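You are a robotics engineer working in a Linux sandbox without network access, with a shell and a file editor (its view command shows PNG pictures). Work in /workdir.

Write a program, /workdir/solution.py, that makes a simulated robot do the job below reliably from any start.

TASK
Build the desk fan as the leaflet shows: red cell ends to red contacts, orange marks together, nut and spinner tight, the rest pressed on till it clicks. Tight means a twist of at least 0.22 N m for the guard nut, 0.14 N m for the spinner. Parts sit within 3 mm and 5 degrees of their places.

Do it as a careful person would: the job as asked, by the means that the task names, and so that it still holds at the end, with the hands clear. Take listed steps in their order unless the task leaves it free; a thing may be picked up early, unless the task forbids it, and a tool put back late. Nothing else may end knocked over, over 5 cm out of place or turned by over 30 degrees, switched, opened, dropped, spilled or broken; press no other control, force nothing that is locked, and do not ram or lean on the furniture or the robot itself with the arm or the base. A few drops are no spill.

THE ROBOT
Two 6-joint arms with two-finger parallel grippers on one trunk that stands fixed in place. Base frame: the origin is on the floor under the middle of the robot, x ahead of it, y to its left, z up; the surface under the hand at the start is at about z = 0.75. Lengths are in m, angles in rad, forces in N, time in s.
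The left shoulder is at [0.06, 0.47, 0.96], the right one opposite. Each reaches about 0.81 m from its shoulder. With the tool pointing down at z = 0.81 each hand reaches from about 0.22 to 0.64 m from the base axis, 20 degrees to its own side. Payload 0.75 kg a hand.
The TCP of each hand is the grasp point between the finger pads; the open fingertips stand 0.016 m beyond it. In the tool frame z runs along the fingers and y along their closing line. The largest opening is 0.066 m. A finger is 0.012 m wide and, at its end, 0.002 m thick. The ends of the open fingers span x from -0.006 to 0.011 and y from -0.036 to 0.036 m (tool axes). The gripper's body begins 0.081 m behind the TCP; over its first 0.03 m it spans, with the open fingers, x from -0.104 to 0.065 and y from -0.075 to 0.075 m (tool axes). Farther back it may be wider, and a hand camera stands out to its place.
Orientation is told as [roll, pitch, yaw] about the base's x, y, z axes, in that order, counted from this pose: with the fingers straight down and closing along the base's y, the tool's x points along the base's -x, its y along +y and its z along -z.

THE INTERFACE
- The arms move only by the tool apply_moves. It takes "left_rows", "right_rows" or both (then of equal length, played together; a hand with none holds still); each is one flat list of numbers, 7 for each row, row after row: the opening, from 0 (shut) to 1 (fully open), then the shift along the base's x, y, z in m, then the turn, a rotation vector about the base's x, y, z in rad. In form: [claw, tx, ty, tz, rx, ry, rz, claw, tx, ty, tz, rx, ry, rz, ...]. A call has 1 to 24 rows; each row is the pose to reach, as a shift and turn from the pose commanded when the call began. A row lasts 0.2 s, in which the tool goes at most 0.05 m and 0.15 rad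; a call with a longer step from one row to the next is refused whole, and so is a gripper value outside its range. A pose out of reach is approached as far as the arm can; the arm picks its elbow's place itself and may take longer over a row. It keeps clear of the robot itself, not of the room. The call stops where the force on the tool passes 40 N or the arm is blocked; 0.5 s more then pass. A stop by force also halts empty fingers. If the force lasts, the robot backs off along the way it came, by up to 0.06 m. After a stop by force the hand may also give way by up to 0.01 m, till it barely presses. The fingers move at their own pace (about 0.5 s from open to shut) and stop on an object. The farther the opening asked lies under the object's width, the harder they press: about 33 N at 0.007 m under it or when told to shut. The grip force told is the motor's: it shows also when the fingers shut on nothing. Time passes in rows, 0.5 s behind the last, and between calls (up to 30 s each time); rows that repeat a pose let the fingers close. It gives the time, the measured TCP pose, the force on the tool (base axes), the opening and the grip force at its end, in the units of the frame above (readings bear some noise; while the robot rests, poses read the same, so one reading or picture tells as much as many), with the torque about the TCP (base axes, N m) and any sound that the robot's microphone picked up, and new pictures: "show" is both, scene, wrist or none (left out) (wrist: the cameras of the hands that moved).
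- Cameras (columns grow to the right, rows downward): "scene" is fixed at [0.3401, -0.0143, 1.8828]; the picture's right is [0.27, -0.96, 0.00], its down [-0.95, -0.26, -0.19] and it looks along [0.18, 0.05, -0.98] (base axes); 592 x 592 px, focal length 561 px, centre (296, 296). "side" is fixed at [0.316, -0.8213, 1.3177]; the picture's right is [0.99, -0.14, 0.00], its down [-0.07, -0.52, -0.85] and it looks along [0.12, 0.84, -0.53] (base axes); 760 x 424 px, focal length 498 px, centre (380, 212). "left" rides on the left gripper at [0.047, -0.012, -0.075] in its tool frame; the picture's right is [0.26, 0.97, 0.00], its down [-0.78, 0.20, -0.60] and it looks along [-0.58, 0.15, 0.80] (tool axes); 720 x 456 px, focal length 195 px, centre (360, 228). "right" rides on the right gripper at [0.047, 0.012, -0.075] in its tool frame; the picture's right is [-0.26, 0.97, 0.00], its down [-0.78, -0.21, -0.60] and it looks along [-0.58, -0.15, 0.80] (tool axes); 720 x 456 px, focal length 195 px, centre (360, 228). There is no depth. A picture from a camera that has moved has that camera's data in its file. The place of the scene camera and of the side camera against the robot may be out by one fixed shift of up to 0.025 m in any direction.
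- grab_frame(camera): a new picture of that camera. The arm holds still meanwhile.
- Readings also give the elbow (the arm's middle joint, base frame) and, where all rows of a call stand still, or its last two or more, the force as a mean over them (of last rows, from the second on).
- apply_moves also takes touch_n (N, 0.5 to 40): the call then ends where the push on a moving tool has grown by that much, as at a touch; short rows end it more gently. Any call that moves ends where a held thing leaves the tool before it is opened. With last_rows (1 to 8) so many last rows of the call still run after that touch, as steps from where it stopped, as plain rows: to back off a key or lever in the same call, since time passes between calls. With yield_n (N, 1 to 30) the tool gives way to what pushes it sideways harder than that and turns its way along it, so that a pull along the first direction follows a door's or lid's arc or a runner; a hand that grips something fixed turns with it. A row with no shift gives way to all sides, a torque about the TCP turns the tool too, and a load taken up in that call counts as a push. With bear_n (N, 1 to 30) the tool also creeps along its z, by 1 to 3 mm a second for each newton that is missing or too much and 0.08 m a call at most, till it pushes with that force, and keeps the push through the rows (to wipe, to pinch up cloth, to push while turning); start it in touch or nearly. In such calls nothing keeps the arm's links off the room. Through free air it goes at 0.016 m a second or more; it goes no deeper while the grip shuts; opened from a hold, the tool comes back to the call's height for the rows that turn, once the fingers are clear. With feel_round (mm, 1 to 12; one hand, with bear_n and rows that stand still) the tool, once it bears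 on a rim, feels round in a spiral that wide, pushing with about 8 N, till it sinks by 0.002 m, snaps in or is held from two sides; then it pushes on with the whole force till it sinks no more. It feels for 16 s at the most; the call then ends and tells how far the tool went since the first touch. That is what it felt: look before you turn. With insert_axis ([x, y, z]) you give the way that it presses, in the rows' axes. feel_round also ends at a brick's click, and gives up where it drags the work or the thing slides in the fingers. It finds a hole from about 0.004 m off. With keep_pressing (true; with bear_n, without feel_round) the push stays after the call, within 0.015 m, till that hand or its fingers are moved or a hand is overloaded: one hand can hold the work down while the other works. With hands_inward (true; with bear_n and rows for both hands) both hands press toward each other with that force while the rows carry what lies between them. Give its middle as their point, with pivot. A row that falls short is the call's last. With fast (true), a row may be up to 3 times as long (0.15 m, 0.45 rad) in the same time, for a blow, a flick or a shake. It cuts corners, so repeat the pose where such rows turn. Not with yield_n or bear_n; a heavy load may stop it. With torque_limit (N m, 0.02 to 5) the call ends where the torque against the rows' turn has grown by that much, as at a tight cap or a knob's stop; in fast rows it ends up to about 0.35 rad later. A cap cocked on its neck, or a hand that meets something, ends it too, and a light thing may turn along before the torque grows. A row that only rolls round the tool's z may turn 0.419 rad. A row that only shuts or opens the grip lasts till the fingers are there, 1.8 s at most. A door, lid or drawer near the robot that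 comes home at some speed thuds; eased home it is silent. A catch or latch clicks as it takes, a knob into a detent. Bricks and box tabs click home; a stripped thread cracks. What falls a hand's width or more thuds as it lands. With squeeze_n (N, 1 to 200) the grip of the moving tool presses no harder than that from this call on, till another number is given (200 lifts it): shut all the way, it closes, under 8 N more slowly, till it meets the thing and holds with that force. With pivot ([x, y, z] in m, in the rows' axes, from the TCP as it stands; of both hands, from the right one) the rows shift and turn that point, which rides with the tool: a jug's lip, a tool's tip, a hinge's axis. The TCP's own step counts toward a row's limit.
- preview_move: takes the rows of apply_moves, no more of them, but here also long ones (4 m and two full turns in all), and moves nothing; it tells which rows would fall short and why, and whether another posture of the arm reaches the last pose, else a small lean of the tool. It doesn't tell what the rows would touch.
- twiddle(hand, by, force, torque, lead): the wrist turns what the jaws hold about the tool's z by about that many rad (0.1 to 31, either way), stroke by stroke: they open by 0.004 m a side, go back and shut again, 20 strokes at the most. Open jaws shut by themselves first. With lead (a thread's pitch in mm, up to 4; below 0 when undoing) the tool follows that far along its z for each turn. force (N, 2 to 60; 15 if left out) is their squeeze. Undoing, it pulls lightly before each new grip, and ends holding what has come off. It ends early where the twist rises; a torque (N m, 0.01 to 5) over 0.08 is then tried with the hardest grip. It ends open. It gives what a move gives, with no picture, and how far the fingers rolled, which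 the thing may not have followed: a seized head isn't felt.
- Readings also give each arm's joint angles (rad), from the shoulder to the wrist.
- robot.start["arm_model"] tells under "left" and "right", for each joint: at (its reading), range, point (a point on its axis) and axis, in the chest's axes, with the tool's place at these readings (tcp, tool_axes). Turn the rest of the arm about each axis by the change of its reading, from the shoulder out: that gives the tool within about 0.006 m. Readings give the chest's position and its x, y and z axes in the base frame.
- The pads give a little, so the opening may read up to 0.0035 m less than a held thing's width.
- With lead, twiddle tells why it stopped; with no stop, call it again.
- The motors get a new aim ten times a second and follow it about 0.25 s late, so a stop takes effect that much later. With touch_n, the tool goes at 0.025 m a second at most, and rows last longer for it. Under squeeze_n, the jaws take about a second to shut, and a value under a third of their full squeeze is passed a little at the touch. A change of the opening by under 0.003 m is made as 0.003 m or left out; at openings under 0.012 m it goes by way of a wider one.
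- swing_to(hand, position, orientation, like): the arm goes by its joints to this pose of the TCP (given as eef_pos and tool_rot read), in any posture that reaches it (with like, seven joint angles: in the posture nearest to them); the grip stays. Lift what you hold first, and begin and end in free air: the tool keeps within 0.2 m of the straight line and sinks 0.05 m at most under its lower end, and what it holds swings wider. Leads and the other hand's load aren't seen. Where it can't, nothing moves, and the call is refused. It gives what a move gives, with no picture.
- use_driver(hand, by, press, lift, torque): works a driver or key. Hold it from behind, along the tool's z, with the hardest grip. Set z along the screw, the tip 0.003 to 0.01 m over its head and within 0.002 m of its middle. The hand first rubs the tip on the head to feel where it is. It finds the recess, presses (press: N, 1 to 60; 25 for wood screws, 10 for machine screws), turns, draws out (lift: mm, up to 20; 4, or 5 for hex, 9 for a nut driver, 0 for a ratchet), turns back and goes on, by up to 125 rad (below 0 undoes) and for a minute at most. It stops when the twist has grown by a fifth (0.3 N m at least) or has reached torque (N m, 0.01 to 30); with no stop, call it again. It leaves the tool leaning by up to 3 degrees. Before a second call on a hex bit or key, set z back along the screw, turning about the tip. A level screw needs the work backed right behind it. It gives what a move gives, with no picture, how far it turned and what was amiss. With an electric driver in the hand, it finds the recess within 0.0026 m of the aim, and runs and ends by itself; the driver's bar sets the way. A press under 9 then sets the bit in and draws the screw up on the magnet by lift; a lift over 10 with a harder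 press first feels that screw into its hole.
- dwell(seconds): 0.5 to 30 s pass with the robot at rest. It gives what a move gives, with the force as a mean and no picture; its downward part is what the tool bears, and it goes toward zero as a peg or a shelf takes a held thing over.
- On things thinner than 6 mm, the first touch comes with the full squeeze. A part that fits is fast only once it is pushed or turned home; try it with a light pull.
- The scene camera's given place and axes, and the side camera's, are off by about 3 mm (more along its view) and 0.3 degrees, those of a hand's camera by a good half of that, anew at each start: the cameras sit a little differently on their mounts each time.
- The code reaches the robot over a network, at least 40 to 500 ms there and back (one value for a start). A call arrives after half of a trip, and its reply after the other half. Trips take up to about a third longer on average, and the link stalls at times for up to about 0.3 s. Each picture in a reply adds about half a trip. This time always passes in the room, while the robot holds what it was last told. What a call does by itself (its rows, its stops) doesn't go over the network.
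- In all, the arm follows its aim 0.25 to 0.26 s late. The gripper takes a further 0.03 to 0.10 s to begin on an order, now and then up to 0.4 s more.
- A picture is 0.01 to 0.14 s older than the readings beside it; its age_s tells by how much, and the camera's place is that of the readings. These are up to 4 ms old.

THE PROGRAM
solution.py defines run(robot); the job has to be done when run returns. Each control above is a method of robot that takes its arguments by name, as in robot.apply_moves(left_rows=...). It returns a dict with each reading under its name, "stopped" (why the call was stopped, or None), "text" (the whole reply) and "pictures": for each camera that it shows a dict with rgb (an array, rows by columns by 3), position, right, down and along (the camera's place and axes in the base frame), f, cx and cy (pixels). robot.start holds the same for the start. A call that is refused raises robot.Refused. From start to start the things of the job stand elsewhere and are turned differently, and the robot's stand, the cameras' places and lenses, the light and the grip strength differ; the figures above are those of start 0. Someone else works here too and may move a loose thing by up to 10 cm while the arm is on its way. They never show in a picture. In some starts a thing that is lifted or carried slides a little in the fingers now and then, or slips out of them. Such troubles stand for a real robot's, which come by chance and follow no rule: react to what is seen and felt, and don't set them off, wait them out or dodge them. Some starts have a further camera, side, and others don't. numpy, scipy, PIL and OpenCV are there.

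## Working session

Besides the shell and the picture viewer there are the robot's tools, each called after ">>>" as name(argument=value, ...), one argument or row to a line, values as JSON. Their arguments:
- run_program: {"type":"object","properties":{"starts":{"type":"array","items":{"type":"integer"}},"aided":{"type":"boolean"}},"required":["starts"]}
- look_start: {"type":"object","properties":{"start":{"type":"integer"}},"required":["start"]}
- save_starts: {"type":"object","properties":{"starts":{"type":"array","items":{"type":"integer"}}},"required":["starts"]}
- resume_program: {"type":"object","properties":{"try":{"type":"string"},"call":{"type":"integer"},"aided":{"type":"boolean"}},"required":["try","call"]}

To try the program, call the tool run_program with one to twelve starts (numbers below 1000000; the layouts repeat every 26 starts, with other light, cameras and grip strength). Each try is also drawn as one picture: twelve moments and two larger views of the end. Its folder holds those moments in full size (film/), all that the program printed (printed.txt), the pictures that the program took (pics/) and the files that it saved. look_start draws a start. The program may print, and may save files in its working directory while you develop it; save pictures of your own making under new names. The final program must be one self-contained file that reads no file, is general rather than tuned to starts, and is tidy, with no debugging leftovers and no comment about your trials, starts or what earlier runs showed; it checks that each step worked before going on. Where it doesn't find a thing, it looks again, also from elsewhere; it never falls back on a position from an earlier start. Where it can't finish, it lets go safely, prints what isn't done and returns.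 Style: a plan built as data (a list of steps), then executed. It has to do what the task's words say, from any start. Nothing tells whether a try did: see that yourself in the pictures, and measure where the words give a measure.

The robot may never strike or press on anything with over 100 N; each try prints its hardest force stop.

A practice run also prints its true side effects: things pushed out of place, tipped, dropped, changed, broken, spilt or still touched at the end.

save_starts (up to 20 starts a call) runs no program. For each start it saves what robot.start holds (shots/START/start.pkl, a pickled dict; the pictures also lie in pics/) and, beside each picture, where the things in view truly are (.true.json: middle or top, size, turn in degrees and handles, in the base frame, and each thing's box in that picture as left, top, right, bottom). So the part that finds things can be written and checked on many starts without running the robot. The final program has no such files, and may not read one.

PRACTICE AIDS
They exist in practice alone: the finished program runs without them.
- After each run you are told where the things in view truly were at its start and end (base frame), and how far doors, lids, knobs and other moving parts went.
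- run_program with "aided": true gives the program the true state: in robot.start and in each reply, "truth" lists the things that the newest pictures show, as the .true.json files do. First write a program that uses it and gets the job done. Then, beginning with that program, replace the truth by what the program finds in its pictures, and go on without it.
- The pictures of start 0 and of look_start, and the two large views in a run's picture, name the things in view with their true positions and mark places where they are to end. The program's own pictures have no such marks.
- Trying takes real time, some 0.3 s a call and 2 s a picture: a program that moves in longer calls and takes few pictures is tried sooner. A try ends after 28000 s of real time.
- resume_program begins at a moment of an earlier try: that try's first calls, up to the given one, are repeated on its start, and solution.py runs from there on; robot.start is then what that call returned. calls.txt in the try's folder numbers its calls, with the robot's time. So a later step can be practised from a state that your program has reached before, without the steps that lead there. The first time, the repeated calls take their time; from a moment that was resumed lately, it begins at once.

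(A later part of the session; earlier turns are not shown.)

>>> run_program(
  starts=[52,53,55,56,57,59,68,71,73,74,63,0],
  aided=true,
)

```text
start 52: the program ran to its end; ended at 419 s after 268 calls; force stops 0; side effects: none; picture: runs/040_start52/film.png
truly, at the start (base frame, m): desk fan base middle [0.564, 0.05, 0.763], turned -90.0 degrees; deep guard middle [0.651, 0.242, 0.772], turned -178.0 degrees; propeller middle [0.572, -0.34, 0.761], turned 130.0 degrees; battery cell middle [0.441, 0.104, 0.759], turned 8.0 degrees; battery cell middle [0.462, 0.491, 0.759], turned 132.0 degrees; base lid middle [0.722, 0.431, 0.763], turned -112.0 degrees; speed wheel middle [0.421, 0.296, 0.759], turned 41.0 degrees; column middle [0.459, -0.015, 0.793], turned 161.0 degrees; motor pod middle [0.467, -0.091, 0.8], turned -134.0 degrees; guard nut middle [0.381, -0.283, 0.758], turned 36.0 degrees; spinner middle [0.399, -0.211, 0.758], turned -51.0 degrees; domed guard middle [0.678, -0.115, 0.771], turned -88.0 degrees; hub cap middle [0.298, 0.277, 0.759], turned -157.0 degrees; cell rest middle [0.513, 0.295, 0.754], turned -90.0 degrees; cell rest middle [0.513, 0.19, 0.754], turned -90.0 degrees
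truly, at the end (base frame, m): desk fan base middle [0.316, -0.013, 0.763], turned -171.0 degrees; deep guard middle [0.651, 0.242, 0.772], turned -178.0 degrees; propeller middle [0.572, -0.34, 0.761], turned 130.0 degrees; battery cell middle [0.322, -0.052, 0.764], turned -171.0 degrees; battery cell middle [0.31, 0.023, 0.764], turned -171.0 degrees; base lid middle [0.316, -0.013, 0.783], turned -171.0 degrees; speed wheel middle [0.283, -0.016, 0.79], turned -71.0 degrees; column middle [0.311, -0.184, 0.793], turned 161.0 degrees; motor pod middle [0.458, -0.139, 0.8], turned -134.0 degrees; guard nut middle [0.381, -0.283, 0.758], turned 36.0 degrees; spinner middle [0.399, -0.211, 0.758], turned -51.0 degrees; domed guard middle [0.678, -0.115, 0.771], turned -88.0 degrees; hub cap middle [0.298, 0.277, 0.759], turned -157.0 degrees
base: the base is not where it was
speed wheel: the speed wheel lies askew
speed wheel: there is no way to get hold of the speed wheel
speed wheel: there is no way to get hold of the speed wheel
speed wheel: there is no way to get hold of the speed wheel
speed wheel: there is no way to get hold of the speed wheel
speed wheel: there is no way to get hold of the speed wheel
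speed wheel: there is no way to get hold of the speed wheel
Not done: speed wheel, column, motor pod, deep guard, guard nut, propeller, spinner, domed guard, hub cap
calls 268 sim 409.5 wall 713 cpu 33

start 53: the program ran to its end; ended at 714 s after 446 calls; force stops 0; side effects: none; picture: runs/040_start53/film.png
truly, at the start (base frame, m): desk fan base middle [0.514, 0.0, 0.763], turned -90.0 degrees; deep guard middle [0.595, 0.165, 0.772], turned -90.0 degrees; propeller middle [0.504, -0.384, 0.761], turned -137.0 degrees; battery cell middle [0.331, 0.453, 0.759], turned -22.0 degrees; battery cell middle [0.567, 0.37, 0.759], turned -172.0 degrees; base lid middle [0.711, 0.365, 0.763], turned 158.0 degrees; speed wheel middle [0.271, 0.135, 0.759], turned -81.0 degrees; column middle [0.455, -0.134, 0.793], turned -145.0 degrees; motor pod middle [0.307, -0.257, 0.8], turned -8.0 degrees; guard nut middle [0.432, -0.237, 0.758], turned -151.0 degrees; spinner middle [0.348, -0.006, 0.758], turned -160.0 degrees; domed guard middle [0.583, -0.184, 0.771], turned -104.0 degrees; hub cap middle [0.57, 0.289, 0.759], turned -153.0 degrees; cell rest middle [0.463, 0.245, 0.754], turned -90.0 degrees; cell rest middle [0.463, 0.14, 0.754], turned -90.0 degrees
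truly, at the end (base frame, m): desk fan base middle [0.301, -0.013, 0.763], turned 172.0 degrees; deep guard middle [0.3, -0.014, 0.895], turned -91.0 degrees; propeller middle [0.504, -0.384, 0.761], turned -137.0 degrees; battery cell middle [0.306, 0.023, 0.764], turned 171.0 degrees; battery cell middle [0.295, -0.052, 0.764], turned 171.0 degrees; base lid middle [0.301, -0.013, 0.783], turned 172.0 degrees; speed wheel middle [0.255, -0.008, 0.79], turned -120.0 degrees; column middle [0.301, -0.015, 0.798], turned -133.0 degrees; motor pod middle [0.301, -0.015, 0.88], turned 4.0 degrees; guard nut middle [0.301, -0.015, 0.884], turned -141.0 degrees; spinner middle [0.382, 0.133, 0.758], turned -141.0 degrees; domed guard middle [0.583, -0.184, 0.771], turned -104.0 degrees; hub cap middle [0.57, 0.289, 0.759], turned -153.0 degrees
lid: the fan is not where it was
Not done: guard nut, propeller, spinner, domed guard, hub cap
ecent call last):
  File "solution.py", line 2036, in run
    try: _run(SPY)
         ~~~~^^^^^
  File "solution.py", line 1886, in run
    while steps and builder.carry_out(steps[0]):
                    ~~~~~~~~~~~~~~~~~^^^^^^^^^^
  File "solution.py", line 1953, in g
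    r=f(*a,**k)
  File "solution.py", line 1841, in carry_out
    step.action(self, step)
    ~~~~~~~~~~~^^^^^^^^^^^^
  File "solution.py", line 1804, in screw_on
    if self.inspect(arm, step, ON_THREAD) > 2.8:
       ~~~~~~~~~~~~^^^^^^^^^^^^^^^^^^^^^^
  File "solution.py", line 1954, in g
    if after: after(r,c,*a,**k)
              ~~~~~^^^^^^^^^^^^
TypeError: after_inspect() takes 5 positional arguments but 6 were given

calls 446 sim 714.3 wall 1194 cpu 35

start 55: the program ran to its end; ended at 720 s after 411 calls; force stops 0; side effects: none; picture: runs/040_start55/film.png
truly, at the start (base frame, m): desk fan base middle [0.43, -0.07, 0.763], turned -167.0 degrees; deep guard middle [0.652, 0.134, 0.772], turned 76.0 degrees; propeller middle [0.714, -0.439, 0.761], turned 16.0 degrees; battery cell middle [0.444, 0.339, 0.759], turned -28.0 degrees; battery cell middle [0.47, 0.062, 0.759], turned 136.0 degrees; base lid middle [0.608, 0.391, 0.763], turned -51.0 degrees; speed wheel middle [0.312, 0.083, 0.759], turned -171.0 degrees; column middle [0.476, -0.189, 0.793], turned -166.0 degrees; motor pod middle [0.597, -0.027, 0.8], turned -157.0 degrees; guard nut middle [0.494, -0.397, 0.758], turned -42.0 degrees; spinner middle [0.38, -0.194, 0.758], turned -146.0 degrees; domed guard middle [0.623, -0.252, 0.771], turned 105.0 degrees; hub cap middle [0.417, 0.401, 0.759], turned 63.0 degrees; cell rest middle [0.513, 0.195, 0.754], turned -90.0 degrees; cell rest middle [0.513, 0.09, 0.754], turned -90.0 degrees
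truly, at the end (base frame, m): desk fan base middle [0.322, -0.043, 0.763], turned 163.0 degrees; deep guard middle [0.322, -0.044, 0.895], turned -2.0 degrees; propeller middle [0.714, -0.439, 0.761], turned 16.0 degrees; battery cell middle [0.333, -0.008, 0.764], turned 162.0 degrees; battery cell middle [0.31, -0.08, 0.764], turned 162.0 degrees; base lid middle [0.322, -0.043, 0.783], turned 162.0 degrees; speed wheel middle [0.278, -0.03, 0.79], turned -139.0 degrees; column middle [0.322, -0.044, 0.798], turned -163.0 degrees; motor pod middle [0.322, -0.044, 0.88], turned -84.0 degrees; guard nut middle [0.322, -0.044, 0.884], turned -30.0 degrees; spinner middle [0.38, -0.194, 0.758], turned -146.0 degrees; domed guard middle [0.623, -0.252, 0.771], turned 105.0 degrees; hub cap middle [0.417, 0.401, 0.759], turned 63.0 degrees
Not done: guard nut, propeller, spinner, domed guard, hub cap
ecent call last):
  File "solution.py", line 2036, in run
    try: _run(SPY)
         ~~~~^^^^^
  File "solution.py", line 1886, in run
    while steps and builder.carry_out(steps[0]):
                    ~~~~~~~~~~~~~~~~~^^^^^^^^^^
  File "solution.py", line 1953, in g
    r=f(*a,**k)
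  File "solution.py", line 1841, in carry_out
    step.action(self, step)
    ~~~~~~~~~~~^^^^^^^^^^^^
  File "solution.py", line 1804, in screw_on
    if self.inspect(arm, step, ON_THREAD) > 2.8:
       ~~~~~~~~~~~~^^^^^^^^^^^^^^^^^^^^^^
  File "solution.py", line 1954, in g
    if after: after(r,c,*a,**k)
              ~~~~~^^^^^^^^^^^^
TypeError: after_inspect() takes 5 positional arguments but 6 were given

calls 411 sim 719.6 wall 1217 cpu 29

start 56: the program ran to its end; ended at 702 s after 449 calls; force stops 0; side effects: none; picture: runs/040_start56/film.png
truly, at the start (base frame, m): desk fan base middle [0.52, -0.004, 0.763], turned -90.0 degrees; deep guard middle [0.6, 0.163, 0.772], turned -89.0 degrees; propeller middle [0.533, -0.339, 0.761], turned 90.0 degrees; battery cell middle [0.398, 0.065, 0.759], turned -172.0 degrees; battery cell middle [0.374, 0.408, 0.759], turned 137.0 degrees; base lid middle [0.574, 0.336, 0.763], turned -89.0 degrees; speed wheel middle [0.378, 0.239, 0.759], turned 35.0 degrees; column middle [0.648, 0.011, 0.793], turned -94.0 degrees; motor pod middle [0.544, -0.46, 0.8], turned -118.0 degrees; guard nut middle [0.304, -0.17, 0.758], turned -154.0 degrees; spinner middle [0.386, -0.184, 0.758], turned 161.0 degrees; domed guard middle [0.602, -0.167, 0.771], turned -92.0 degrees; hub cap middle [0.523, 0.481, 0.759], turned -180.0 degrees; cell rest middle [0.463, 0.14, 0.754], turned -90.0 degrees; cell rest middle [0.463, 0.245, 0.754], turned -90.0 degrees
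truly, at the end (base frame, m): desk fan base middle [0.328, -0.023, 0.763], turned 165.0 degrees; deep guard middle [0.328, -0.024, 0.895], turned -170.0 degrees; propeller middle [0.533, -0.339, 0.761], turned 90.0 degrees; battery cell middle [0.318, -0.06, 0.764], turned 165.0 degrees; battery cell middle [0.338, 0.013, 0.764], turned 165.0 degrees; base lid middle [0.328, -0.023, 0.783], turned 165.0 degrees; speed wheel middle [0.283, -0.012, 0.79], turned -39.0 degrees; column middle [0.328, -0.024, 0.798], turned -21.0 degrees; motor pod middle [0.328, -0.024, 0.88], turned -84.0 degrees; guard nut middle [0.328, -0.024, 0.884], turned 152.0 degrees; spinner middle [0.386, -0.184, 0.758], turned 161.0 degrees; domed guard middle [0.602, -0.167, 0.771], turned -92.0 degrees; hub cap middle [0.523, 0.481, 0.759], turned -180.0 degrees
Not done: guard nut, propeller, spinner, domed guard, hub cap
ecent call last):
  File "solution.py", line 2036, in run
    try: _run(SPY)
         ~~~~^^^^^
  File "solution.py", line 1886, in run
    while steps and builder.carry_out(steps[0]):
                    ~~~~~~~~~~~~~~~~~^^^^^^^^^^
  File "solution.py", line 1953, in g
    r=f(*a,**k)
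  File "solution.py", line 1841, in carry_out
    step.action(self, step)
    ~~~~~~~~~~~^^^^^^^^^^^^
  File "solution.py", line 1804, in screw_on
    if self.inspect(arm, step, ON_THREAD) > 2.8:
       ~~~~~~~~~~~~^^^^^^^^^^^^^^^^^^^^^^
  File "solution.py", line 1954, in g
    if after: after(r,c,*a,**k)
              ~~~~~^^^^^^^^^^^^
TypeError: after_inspect() takes 5 positional arguments but 6 were given

calls 449 sim 701.8 wall 1121 cpu 32

start 57: the program ran to its end; ended at 673 s after 454 calls; force stops 0; side effects: none; picture: runs/040_start57/film.png
truly, at the start (base frame, m): desk fan base middle [0.464, -0.05, 0.763], turned -90.0 degrees; deep guard middle [0.579, 0.134, 0.772], turned -82.0 degrees; propeller middle [0.644, -0.397, 0.761], turned 75.0 degrees; battery cell middle [0.332, -0.04, 0.759], turned -151.0 degrees; battery cell middle [0.274, 0.441, 0.759], turned 87.0 degrees; base lid middle [0.653, 0.34, 0.763], turned 42.0 degrees; speed wheel middle [0.341, 0.041, 0.759], turned 128.0 degrees; column middle [0.459, -0.397, 0.793], turned -108.0 degrees; motor pod middle [0.63, -0.032, 0.8], turned 19.0 degrees; guard nut middle [0.377, -0.213, 0.758], turned 179.0 degrees; spinner middle [0.276, -0.279, 0.758], turned 33.0 degrees; domed guard middle [0.555, -0.218, 0.771], turned -85.0 degrees; hub cap middle [0.364, 0.364, 0.759], turned -79.0 degrees; cell rest middle [0.413, 0.195, 0.754], turned -90.0 degrees; cell rest middle [0.413, 0.09, 0.754], turned -90.0 degrees
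truly, at the end (base frame, m): desk fan base middle [0.303, -0.009, 0.763], turned -46.0 degrees; deep guard middle [0.304, -0.008, 0.895], turned -169.0 degrees; propeller middle [0.644, -0.397, 0.761], turned 75.0 degrees; battery cell middle [0.277, -0.035, 0.764], turned -46.0 degrees; battery cell middle [0.332, 0.018, 0.764], turned -46.0 degrees; base lid middle [0.303, -0.009, 0.783], turned -45.0 degrees; speed wheel middle [0.337, -0.041, 0.79], turned 112.0 degrees; column middle [0.304, -0.008, 0.798], turned -63.0 degrees; motor pod middle [0.304, -0.008, 0.88], turned -40.0 degrees; guard nut middle [0.304, -0.008, 0.884], turned -178.0 degrees; spinner middle [0.276, -0.279, 0.758], turned 33.0 degrees; domed guard middle [0.555, -0.218, 0.771], turned -85.0 degrees; hub cap middle [0.364, 0.364, 0.759], turned -79.0 degrees; cell rest middle [0.413, 0.195, 0.754], turned -90.0 degrees
Not done: guard nut, propeller, spinner, domed guard, hub cap
ecent call last):
  File "solution.py", line 2036, in run
    try: _run(SPY)
         ~~~~^^^^^
  File "solution.py", line 1886, in run
    while steps and builder.carry_out(steps[0]):
                    ~~~~~~~~~~~~~~~~~^^^^^^^^^^
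  File "solution.py", line 1953, in g
    r=f(*a,**k)
  File "solution.py", line 1841, in carry_out
    step.action(self, step)
    ~~~~~~~~~~~^^^^^^^^^^^^
  File "solution.py", line 1804, in screw_on
    if self.inspect(arm, step, ON_THREAD) > 2.8:
       ~~~~~~~~~~~~^^^^^^^^^^^^^^^^^^^^^^
  File "solution.py", line 1954, in g
    if after: after(r,c,*a,**k)
              ~~~~~^^^^^^^^^^^^
TypeError: after_inspect() takes 5 positional arguments but 6 were given

calls 454 sim 672.9 wall 1169 cpu 32

start 59: the program ran to its end; ended at 588 s after 402 calls; force stops 0; side effects: none; picture: runs/040_start59/film.png
truly, at the start (base frame, m): desk fan base middle [0.514, 0.0, 0.763], turned -90.0 degrees; deep guard middle [0.574, 0.176, 0.772], turned -92.0 degrees; propeller middle [0.552, -0.365, 0.761], turned -169.0 degrees; battery cell middle [0.334, 0.141, 0.762], turned -45.0 degrees; battery cell middle [0.308, 0.342, 0.759], turned -71.0 degrees; base lid middle [0.722, 0.369, 0.763], turned -22.0 degrees; speed wheel middle [0.477, 0.284, 0.759], turned -92.0 degrees; column middle [0.474, -0.244, 0.793], turned 119.0 degrees; motor pod middle [0.351, -0.096, 0.8], turned -129.0 degrees; guard nut middle [0.498, -0.509, 0.758], turned 138.0 degrees; spinner middle [0.471, -0.109, 0.758], turned -13.0 degrees; domed guard middle [0.643, -0.18, 0.771], turned -89.0 degrees; hub cap middle [0.338, 0.487, 0.759], turned -35.0 degrees; cell rest middle [0.363, 0.15, 0.754], turned -98.0 degrees; cell rest middle [0.463, 0.14, 0.754], turned -90.0 degrees
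truly, at the end (base frame, m): desk fan base middle [0.287, -0.022, 0.763], turned -78.0 degrees; deep guard middle [0.288, -0.021, 0.895], turned -129.0 degrees; propeller middle [0.552, -0.365, 0.761], turned -169.0 degrees; battery cell middle [0.251, -0.03, 0.764], turned -78.0 degrees; battery cell middle [0.325, -0.013, 0.764], turned -78.0 degrees; base lid middle [0.287, -0.022, 0.783], turned -78.0 degrees; speed wheel middle [0.298, -0.067, 0.79], turned -161.0 degrees; column middle [0.288, -0.021, 0.798], turned 121.0 degrees; motor pod middle [0.288, -0.021, 0.88], turned -137.0 degrees; guard nut middle [0.288, -0.021, 0.884], turned 148.0 degrees; spinner middle [0.471, -0.109, 0.758], turned -13.0 degrees; domed guard middle [0.643, -0.18, 0.771], turned -89.0 degrees; hub cap middle [0.338, 0.487, 0.759], turned -35.0 degrees; cell rest middle [0.362, 0.149, 0.754], turned -98.0 degrees
Not done: guard nut, propeller, spinner, domed guard, hub cap
ecent call last):
  File "solution.py", line 2036, in run
    try: _run(SPY)
         ~~~~^^^^^
  File "solution.py", line 1886, in run
    while steps and builder.carry_out(steps[0]):
                    ~~~~~~~~~~~~~~~~~^^^^^^^^^^
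  File "solution.py", line 1953, in g
    r=f(*a,**k)
  File "solution.py", line 1841, in carry_out
    step.action(self, step)
    ~~~~~~~~~~~^^^^^^^^^^^^
  File "solution.py", line 1804, in screw_on
    if self.inspect(arm, step, ON_THREAD) > 2.8:
       ~~~~~~~~~~~~^^^^^^^^^^^^^^^^^^^^^^
  File "solution.py", line 1954, in g
    if after: after(r,c,*a,**k)
              ~~~~~^^^^^^^^^^^^
TypeError: after_inspect() takes 5 positional arguments but 6 were given

calls 402 sim 587.4 wall 1010 cpu 30

start 68: the program ran to its end; ended at 657 s after 439 calls; force stops 0; side effects: none; picture: runs/040_start68/film.png
truly, at the start (base frame, m): desk fan base middle [0.538, -0.053, 0.763], turned -92.0 degrees; deep guard middle [0.582, 0.132, 0.772], turned -97.0 degrees; propeller middle [0.635, -0.441, 0.761], turned 20.0 degrees; battery cell middle [0.447, 0.119, 0.763], turned 30.0 degrees; battery cell middle [0.366, -0.015, 0.759], turned -158.0 degrees; base lid middle [0.702, 0.322, 0.763], turned -177.0 degrees; speed wheel middle [0.293, 0.094, 0.759], turned -79.0 degrees; column middle [0.409, -0.207, 0.793], turned -69.0 degrees; motor pod middle [0.381, -0.097, 0.8], turned 142.0 degrees; guard nut middle [0.498, -0.396, 0.758], turned 158.0 degrees; spinner middle [0.328, -0.343, 0.758], turned -157.0 degrees; domed guard middle [0.571, -0.221, 0.771], turned -95.0 degrees; hub cap middle [0.462, 0.286, 0.759], turned -123.0 degrees; cell rest middle [0.463, 0.09, 0.754], turned -90.0 degrees; cell rest middle [0.463, 0.195, 0.754], turned -90.0 degrees
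truly, at the end (base frame, m): desk fan base middle [0.298, -0.034, 0.763], turned 119.0 degrees; deep guard middle [0.298, -0.035, 0.895], turned 168.0 degrees; propeller middle [0.635, -0.441, 0.761], turned 20.0 degrees; battery cell middle [0.264, -0.053, 0.764], turned 120.0 degrees; battery cell middle [0.331, -0.016, 0.764], turned 119.0 degrees; base lid middle [0.298, -0.034, 0.783], turned 119.0 degrees; speed wheel middle [0.275, 0.006, 0.79], turned -100.0 degrees; column middle [0.297, -0.034, 0.798], turned -60.0 degrees; motor pod middle [0.297, -0.034, 0.88], turned 141.0 degrees; guard nut middle [0.297, -0.034, 0.884], turned 175.0 degrees; spinner middle [0.328, -0.343, 0.758], turned -157.0 degrees; domed guard middle [0.571, -0.221, 0.771], turned -95.0 degrees; hub cap middle [0.462, 0.286, 0.759], turned -123.0 degrees
Not done: guard nut, propeller, spinner, domed guard, hub cap
ecent call last):
  File "solution.py", line 2036, in run
    try: _run(SPY)
         ~~~~^^^^^
  File "solution.py", line 1886, in run
    while steps and builder.carry_out(steps[0]):
                    ~~~~~~~~~~~~~~~~~^^^^^^^^^^
  File "solution.py", line 1953, in g
    r=f(*a,**k)
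  File "solution.py", line 1841, in carry_out
    step.action(self, step)
    ~~~~~~~~~~~^^^^^^^^^^^^
  File "solution.py", line 1804, in screw_on
    if self.inspect(arm, step, ON_THREAD) > 2.8:
       ~~~~~~~~~~~~^^^^^^^^^^^^^^^^^^^^^^
  File "solution.py", line 1954, in g
    if after: after(r,c,*a,**k)
              ~~~~~^^^^^^^^^^^^
TypeError: after_inspect() takes 5 positional arguments but 6 were given

calls 439 sim 657.3 wall 1101 cpu 31

start 71: the program ran to its end; ended at 612 s after 427 calls; force stops 0; side effects: none; picture: runs/040_start71/film.png
truly, at the start (base frame, m): desk fan base middle [0.343, 0.048, 0.763], turned -71.0 degrees; deep guard middle [0.622, 0.261, 0.772], turned -92.0 degrees; propeller middle [0.756, -0.305, 0.761], turned -133.0 degrees; battery cell middle [0.655, 0.11, 0.759], turned 140.0 degrees; battery cell middle [0.382, 0.3, 0.759], turned -175.0 degrees; base lid middle [0.522, 0.524, 0.763], turned -16.0 degrees; speed wheel middle [0.3, 0.387, 0.759], turned 133.0 degrees; column middle [0.44, -0.19, 0.793], turned 177.0 degrees; motor pod middle [0.613, -0.164, 0.8], turned 113.0 degrees; guard nut middle [0.523, -0.247, 0.758], turned -169.0 degrees; spinner middle [0.315, -0.102, 0.758], turned -19.0 degrees; domed guard middle [0.561, -0.015, 0.771], turned -6.0 degrees; hub cap middle [0.485, 0.115, 0.759], turned 171.0 degrees; cell rest middle [0.463, 0.345, 0.754], turned -90.0 degrees; cell rest middle [0.463, 0.24, 0.754], turned -90.0 degrees; desk fan leaflet middle [0.833, 0.143, 0.883], turned -94.0 degrees
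truly, at the end (base frame, m): desk fan base middle [0.298, -0.02, 0.763], turned 30.0 degrees; deep guard middle [0.297, -0.018, 0.895], turned -132.0 degrees; propeller middle [0.756, -0.305, 0.761], turned -133.0 degrees; battery cell middle [0.316, -0.052, 0.765], turned 30.0 degrees; battery cell middle [0.278, 0.014, 0.764], turned 31.0 degrees; base lid middle [0.298, -0.02, 0.783], turned 31.0 degrees; speed wheel middle [0.337, 0.005, 0.79], turned 95.0 degrees; column middle [0.297, -0.019, 0.798], turned -162.0 degrees; motor pod middle [0.297, -0.019, 0.88], turned 134.0 degrees; guard nut middle [0.297, -0.019, 0.884], turned -153.0 degrees; spinner middle [0.305, -0.249, 0.758], turned -17.0 degrees; domed guard middle [0.561, -0.015, 0.771], turned -6.0 degrees; hub cap middle [0.485, 0.115, 0.759], turned 171.0 degrees
Not done: guard nut, propeller, spinner, domed guard, hub cap
ecent call last):
  File "solution.py", line 2036, in run
    try: _run(SPY)
         ~~~~^^^^^
  File "solution.py", line 1886, in run
    while steps and builder.carry_out(steps[0]):
                    ~~~~~~~~~~~~~~~~~^^^^^^^^^^
  File "solution.py", line 1953, in g
    r=f(*a,**k)
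  File "solution.py", line 1841, in carry_out
    step.action(self, step)
    ~~~~~~~~~~~^^^^^^^^^^^^
  File "solution.py", line 1804, in screw_on
    if self.inspect(arm, step, ON_THREAD) > 2.8:
       ~~~~~~~~~~~~^^^^^^^^^^^^^^^^^^^^^^
  File "solution.py", line 1954, in g
    if after: after(r,c,*a,**k)
              ~~~~~^^^^^^^^^^^^
TypeError: after_inspect() takes 5 positional arguments but 6 were given

calls 427 sim 611.7 wall 1036 cpu 31

start 73: the program ran to its end; ended at 593 s after 423 calls; force stops 0; side effects: none; picture: runs/040_start73/film.png
truly, at the start (base frame, m): desk fan base middle [0.528, 0.001, 0.763], turned -88.0 degrees; deep guard middle [0.582, 0.189, 0.772], turned -100.0 degrees; propeller middle [0.63, -0.396, 0.761], turned 103.0 degrees; battery cell middle [0.31, 0.141, 0.759], turned 105.0 degrees; battery cell middle [0.374, -0.024, 0.759], turned 124.0 degrees; base lid middle [0.729, 0.4, 0.763], turned -10.0 degrees; speed wheel middle [0.35, 0.236, 0.759], turned 23.0 degrees; column middle [0.39, -0.176, 0.793], turned 69.0 degrees; motor pod middle [0.288, -0.373, 0.8], turned -65.0 degrees; guard nut middle [0.499, -0.27, 0.758], turned -172.0 degrees; spinner middle [0.434, -0.387, 0.758], turned 180.0 degrees; domed guard middle [0.622, -0.17, 0.771], turned -87.0 degrees; hub cap middle [0.503, 0.354, 0.759], turned -59.0 degrees; cell rest middle [0.463, 0.245, 0.754], turned -90.0 degrees; cell rest middle [0.463, 0.14, 0.754], turned -90.0 degrees
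truly, at the end (base frame, m): desk fan base middle [0.31, -0.042, 0.763], turned 170.0 degrees; deep guard middle [0.309, -0.043, 0.895], turned -151.0 degrees; propeller middle [0.63, -0.396, 0.761], turned 103.0 degrees; battery cell middle [0.303, -0.08, 0.764], turned 170.0 degrees; battery cell middle [0.316, -0.005, 0.764], turned 169.0 degrees; base lid middle [0.31, -0.042, 0.783], turned 170.0 degrees; speed wheel middle [0.264, -0.035, 0.79], turned -34.0 degrees; column middle [0.309, -0.043, 0.798], turned 60.0 degrees; motor pod middle [0.309, -0.043, 0.88], turned -54.0 degrees; guard nut middle [0.309, -0.043, 0.884], turned -175.0 degrees; spinner middle [0.434, -0.387, 0.758], turned 180.0 degrees; domed guard middle [0.622, -0.17, 0.771], turned -87.0 degrees; hub cap middle [0.503, 0.354, 0.759], turned -59.0 degrees
Not done: guard nut, propeller, spinner, domed guard, hub cap
ecent call last):
  File "solution.py", line 2036, in run
    try: _run(SPY)
         ~~~~^^^^^
  File "solution.py", line 1886, in run
    while steps and builder.carry_out(steps[0]):
                    ~~~~~~~~~~~~~~~~~^^^^^^^^^^
  File "solution.py", line 1953, in g
    r=f(*a,**k)
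  File "solution.py", line 1841, in carry_out
    step.action(self, step)
    ~~~~~~~~~~~^^^^^^^^^^^^
  File "solution.py", line 1804, in screw_on
    if self.inspect(arm, step, ON_THREAD) > 2.8:
       ~~~~~~~~~~~~^^^^^^^^^^^^^^^^^^^^^^
  File "solution.py", line 1954, in g
    if after: after(r,c,*a,**k)
              ~~~~~^^^^^^^^^^^^
TypeError: after_inspect() takes 5 positional arguments but 6 were given

calls 423 sim 593.4 wall 1039 cpu 30

start 74: the program ran to its end; ended at 340 s after 222 calls; force stops 0; side effects: none; picture: runs/040_start74/film.png
truly, at the start (base frame, m): desk fan base middle [0.58, -0.045, 0.763], turned -92.0 degrees; deep guard middle [0.664, 0.192, 0.772], turned 85.0 degrees; propeller middle [0.741, -0.377, 0.761], turned 2.0 degrees; battery cell middle [0.415, 0.018, 0.759], turned -140.0 degrees; battery cell middle [0.294, 0.173, 0.759], turned -162.0 degrees; base lid middle [0.666, 0.396, 0.763], turned -88.0 degrees; speed wheel middle [0.406, 0.107, 0.759], turned 83.0 degrees; column middle [0.735, -0.12, 0.793], turned 50.0 degrees; motor pod middle [0.425, -0.196, 0.8], turned -151.0 degrees; guard nut middle [0.544, -0.427, 0.758], turned -46.0 degrees; spinner middle [0.428, -0.478, 0.758], turned -63.0 degrees; domed guard middle [0.556, -0.23, 0.771], turned 180.0 degrees; hub cap middle [0.493, 0.436, 0.759], turned 135.0 degrees; cell rest middle [0.513, 0.09, 0.754], turned -90.0 degrees; cell rest middle [0.513, 0.195, 0.754], turned -90.0 degrees
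truly, at the end (base frame, m): desk fan base middle [0.301, -0.015, 0.763], turned -161.0 degrees; deep guard middle [0.664, 0.192, 0.772], turned 85.0 degrees; propeller middle [0.741, -0.377, 0.761], turned 2.0 degrees; battery cell middle [0.289, 0.02, 0.764], turned -161.0 degrees; battery cell middle [0.314, -0.052, 0.764], turned -161.0 degrees; base lid middle [0.301, -0.015, 0.783], turned -161.0 degrees; speed wheel middle [0.258, -0.031, 0.79], turned 52.0 degrees; column middle [0.735, -0.12, 0.793], turned 50.0 degrees; motor pod middle [0.425, -0.196, 0.8], turned -151.0 degrees; guard nut middle [0.544, -0.427, 0.758], turned -46.0 degrees; spinner middle [0.428, -0.478, 0.758], turned -63.0 degrees; domed guard middle [0.556, -0.23, 0.771], turned 180.0 degrees; hub cap middle [0.493, 0.436, 0.759], turned 135.0 degrees
column: there is no way to get hold of the column
column: there is no way to get hold of the column
column: there is no way to get hold of the column
column: there is no way to get hold of the column
column: there is no way to get hold of the column
column: there is no way to get hold of the column
column: there is no way to get hold of the column
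Not done: column, motor pod, deep guard, guard nut, propeller, spinner, domed guard, hub cap
calls 222 sim 334.5 wall 668 cpu 24

start 63: the program ran to its end; ended at 590 s after 415 calls; force stops 0; side effects: none; picture: runs/040_start63/film.png
truly, at the start (base frame, m): desk fan base middle [0.514, 0.0, 0.763], turned -90.0 degrees; deep guard middle [0.586, 0.173, 0.772], turned -89.0 degrees; propeller middle [0.598, -0.443, 0.761], turned 172.0 degrees; battery cell middle [0.36, 0.225, 0.759], turned 145.0 degrees; battery cell middle [0.385, 0.082, 0.759], turned 117.0 degrees; base lid middle [0.672, 0.375, 0.763], turned -28.0 degrees; speed wheel middle [0.357, 0.322, 0.759], turned -52.0 degrees; column middle [0.638, 0.037, 0.793], turned -108.0 degrees; motor pod middle [0.374, -0.107, 0.8], turned 139.0 degrees; guard nut middle [0.316, -0.226, 0.758], turned -167.0 degrees; spinner middle [0.475, -0.327, 0.758], turned 106.0 degrees; domed guard middle [0.589, -0.203, 0.771], turned -102.0 degrees; hub cap middle [0.525, 0.325, 0.759], turned -171.0 degrees; cell rest middle [0.463, 0.245, 0.754], turned -90.0 degrees; cell rest middle [0.463, 0.14, 0.754], turned -90.0 degrees
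truly, at the end (base frame, m): desk fan base middle [0.3, -0.029, 0.763], turned -168.0 degrees; deep guard middle [0.3, -0.03, 0.895], turned -108.0 degrees; propeller middle [0.598, -0.443, 0.761], turned 172.0 degrees; battery cell middle [0.309, -0.067, 0.764], turned -168.0 degrees; battery cell middle [0.293, 0.007, 0.764], turned -168.0 degrees; base lid middle [0.3, -0.029, 0.783], turned -167.0 degrees; speed wheel middle [0.256, -0.04, 0.79], turned -99.0 degrees; column middle [0.301, -0.03, 0.798], turned 145.0 degrees; motor pod middle [0.301, -0.03, 0.88], turned 131.0 degrees; guard nut middle [0.301, -0.03, 0.884], turned -179.0 degrees; spinner middle [0.475, -0.327, 0.758], turned 106.0 degrees; domed guard middle [0.589, -0.203, 0.771], turned -102.0 degrees; hub cap middle [0.525, 0.325, 0.759], turned -171.0 degrees
Not done: guard nut, propeller, spinner, domed guard, hub cap
ecent call last):
  File "solution.py", line 2036, in run
    try: _run(SPY)
         ~~~~^^^^^
  File "solution.py", line 1886, in run
    while steps and builder.carry_out(steps[0]):
                    ~~~~~~~~~~~~~~~~~^^^^^^^^^^
  File "solution.py", line 1953, in g
    r=f(*a,**k)
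  File "solution.py", line 1841, in carry_out
    step.action(self, step)
    ~~~~~~~~~~~^^^^^^^^^^^^
  File "solution.py", line 1804, in screw_on
    if self.inspect(arm, step, ON_THREAD) > 2.8:
       ~~~~~~~~~~~~^^^^^^^^^^^^^^^^^^^^^^
  File "solution.py", line 1954, in g
    if after: after(r,c,*a,**k)
              ~~~~~^^^^^^^^^^^^
TypeError: after_inspect() takes 5 positional arguments but 6 were given

calls 415 sim 589.9 wall 1001 cpu 32

start 0: the program ran to its end; ended at 792 s after 440 calls; force stops 0; side effects: none; picture: runs/040_start0/film.png
truly, at the start (base frame, m): desk fan base middle [0.564, 0.05, 0.763], turned -90.0 degrees; deep guard middle [0.651, 0.242, 0.772], turned -178.0 degrees; propeller middle [0.572, -0.34, 0.761], turned 130.0 degrees; battery cell middle [0.441, 0.104, 0.759], turned 8.0 degrees; battery cell middle [0.462, 0.491, 0.759], turned 132.0 degrees; base lid middle [0.722, 0.431, 0.763], turned -112.0 degrees; speed wheel middle [0.421, 0.296, 0.759], turned 41.0 degrees; column middle [0.459, -0.015, 0.793], turned 161.0 degrees; motor pod middle [0.467, -0.091, 0.8], turned -134.0 degrees; guard nut middle [0.381, -0.283, 0.758], turned 36.0 degrees; spinner middle [0.399, -0.211, 0.758], turned -51.0 degrees; domed guard middle [0.678, -0.115, 0.771], turned -88.0 degrees; hub cap middle [0.298, 0.277, 0.759], turned -157.0 degrees; cell rest middle [0.513, 0.19, 0.754], turned -90.0 degrees; cell rest middle [0.513, 0.295, 0.754], turned -90.0 degrees
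truly, at the end (base frame, m): desk fan base middle [0.319, -0.011, 0.763], turned -176.0 degrees; deep guard middle [0.319, -0.013, 0.895], turned -143.0 degrees; propeller middle [0.572, -0.34, 0.761], turned 130.0 degrees; battery cell middle [0.322, -0.05, 0.764], turned -176.0 degrees; battery cell middle [0.317, 0.025, 0.764], turned -176.0 degrees; base lid middle [0.319, -0.011, 0.783], turned -176.0 degrees; speed wheel middle [0.273, -0.016, 0.79], turned 58.0 degrees; column middle [0.319, -0.013, 0.798], turned 164.0 degrees; motor pod middle [0.319, -0.013, 0.88], turned -120.0 degrees; guard nut middle [0.319, -0.013, 0.884], turned 31.0 degrees; spinner middle [0.399, -0.211, 0.758], turned -51.0 degrees; domed guard middle [0.678, -0.115, 0.771], turned -88.0 degrees; hub cap middle [0.298, 0.277, 0.759], turned -157.0 degrees
Not done: guard nut, propeller, spinner, domed guard, hub cap
ecent call last):
  File "solution.py", line 2036, in run
    try: _run(SPY)
         ~~~~^^^^^
  File "solution.py", line 1886, in run
    while steps and builder.carry_out(steps[0]):
                    ~~~~~~~~~~~~~~~~~^^^^^^^^^^
  File "solution.py", line 1953, in g
    r=f(*a,**k)
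  File "solution.py", line 1841, in carry_out
    step.action(self, step)
    ~~~~~~~~~~~^^^^^^^^^^^^
  File "solution.py", line 1804, in screw_on
    if self.inspect(arm, step, ON_THREAD) > 2.8:
       ~~~~~~~~~~~~^^^^^^^^^^^^^^^^^^^^^^
  File "solution.py", line 1954, in g
    if after: after(r,c,*a,**k)
              ~~~~~^^^^^^^^^^^^
TypeError: after_inspect() takes 5 positional arguments but 6 were given

calls 440 sim 792.1 wall 1315 cpu 32
```

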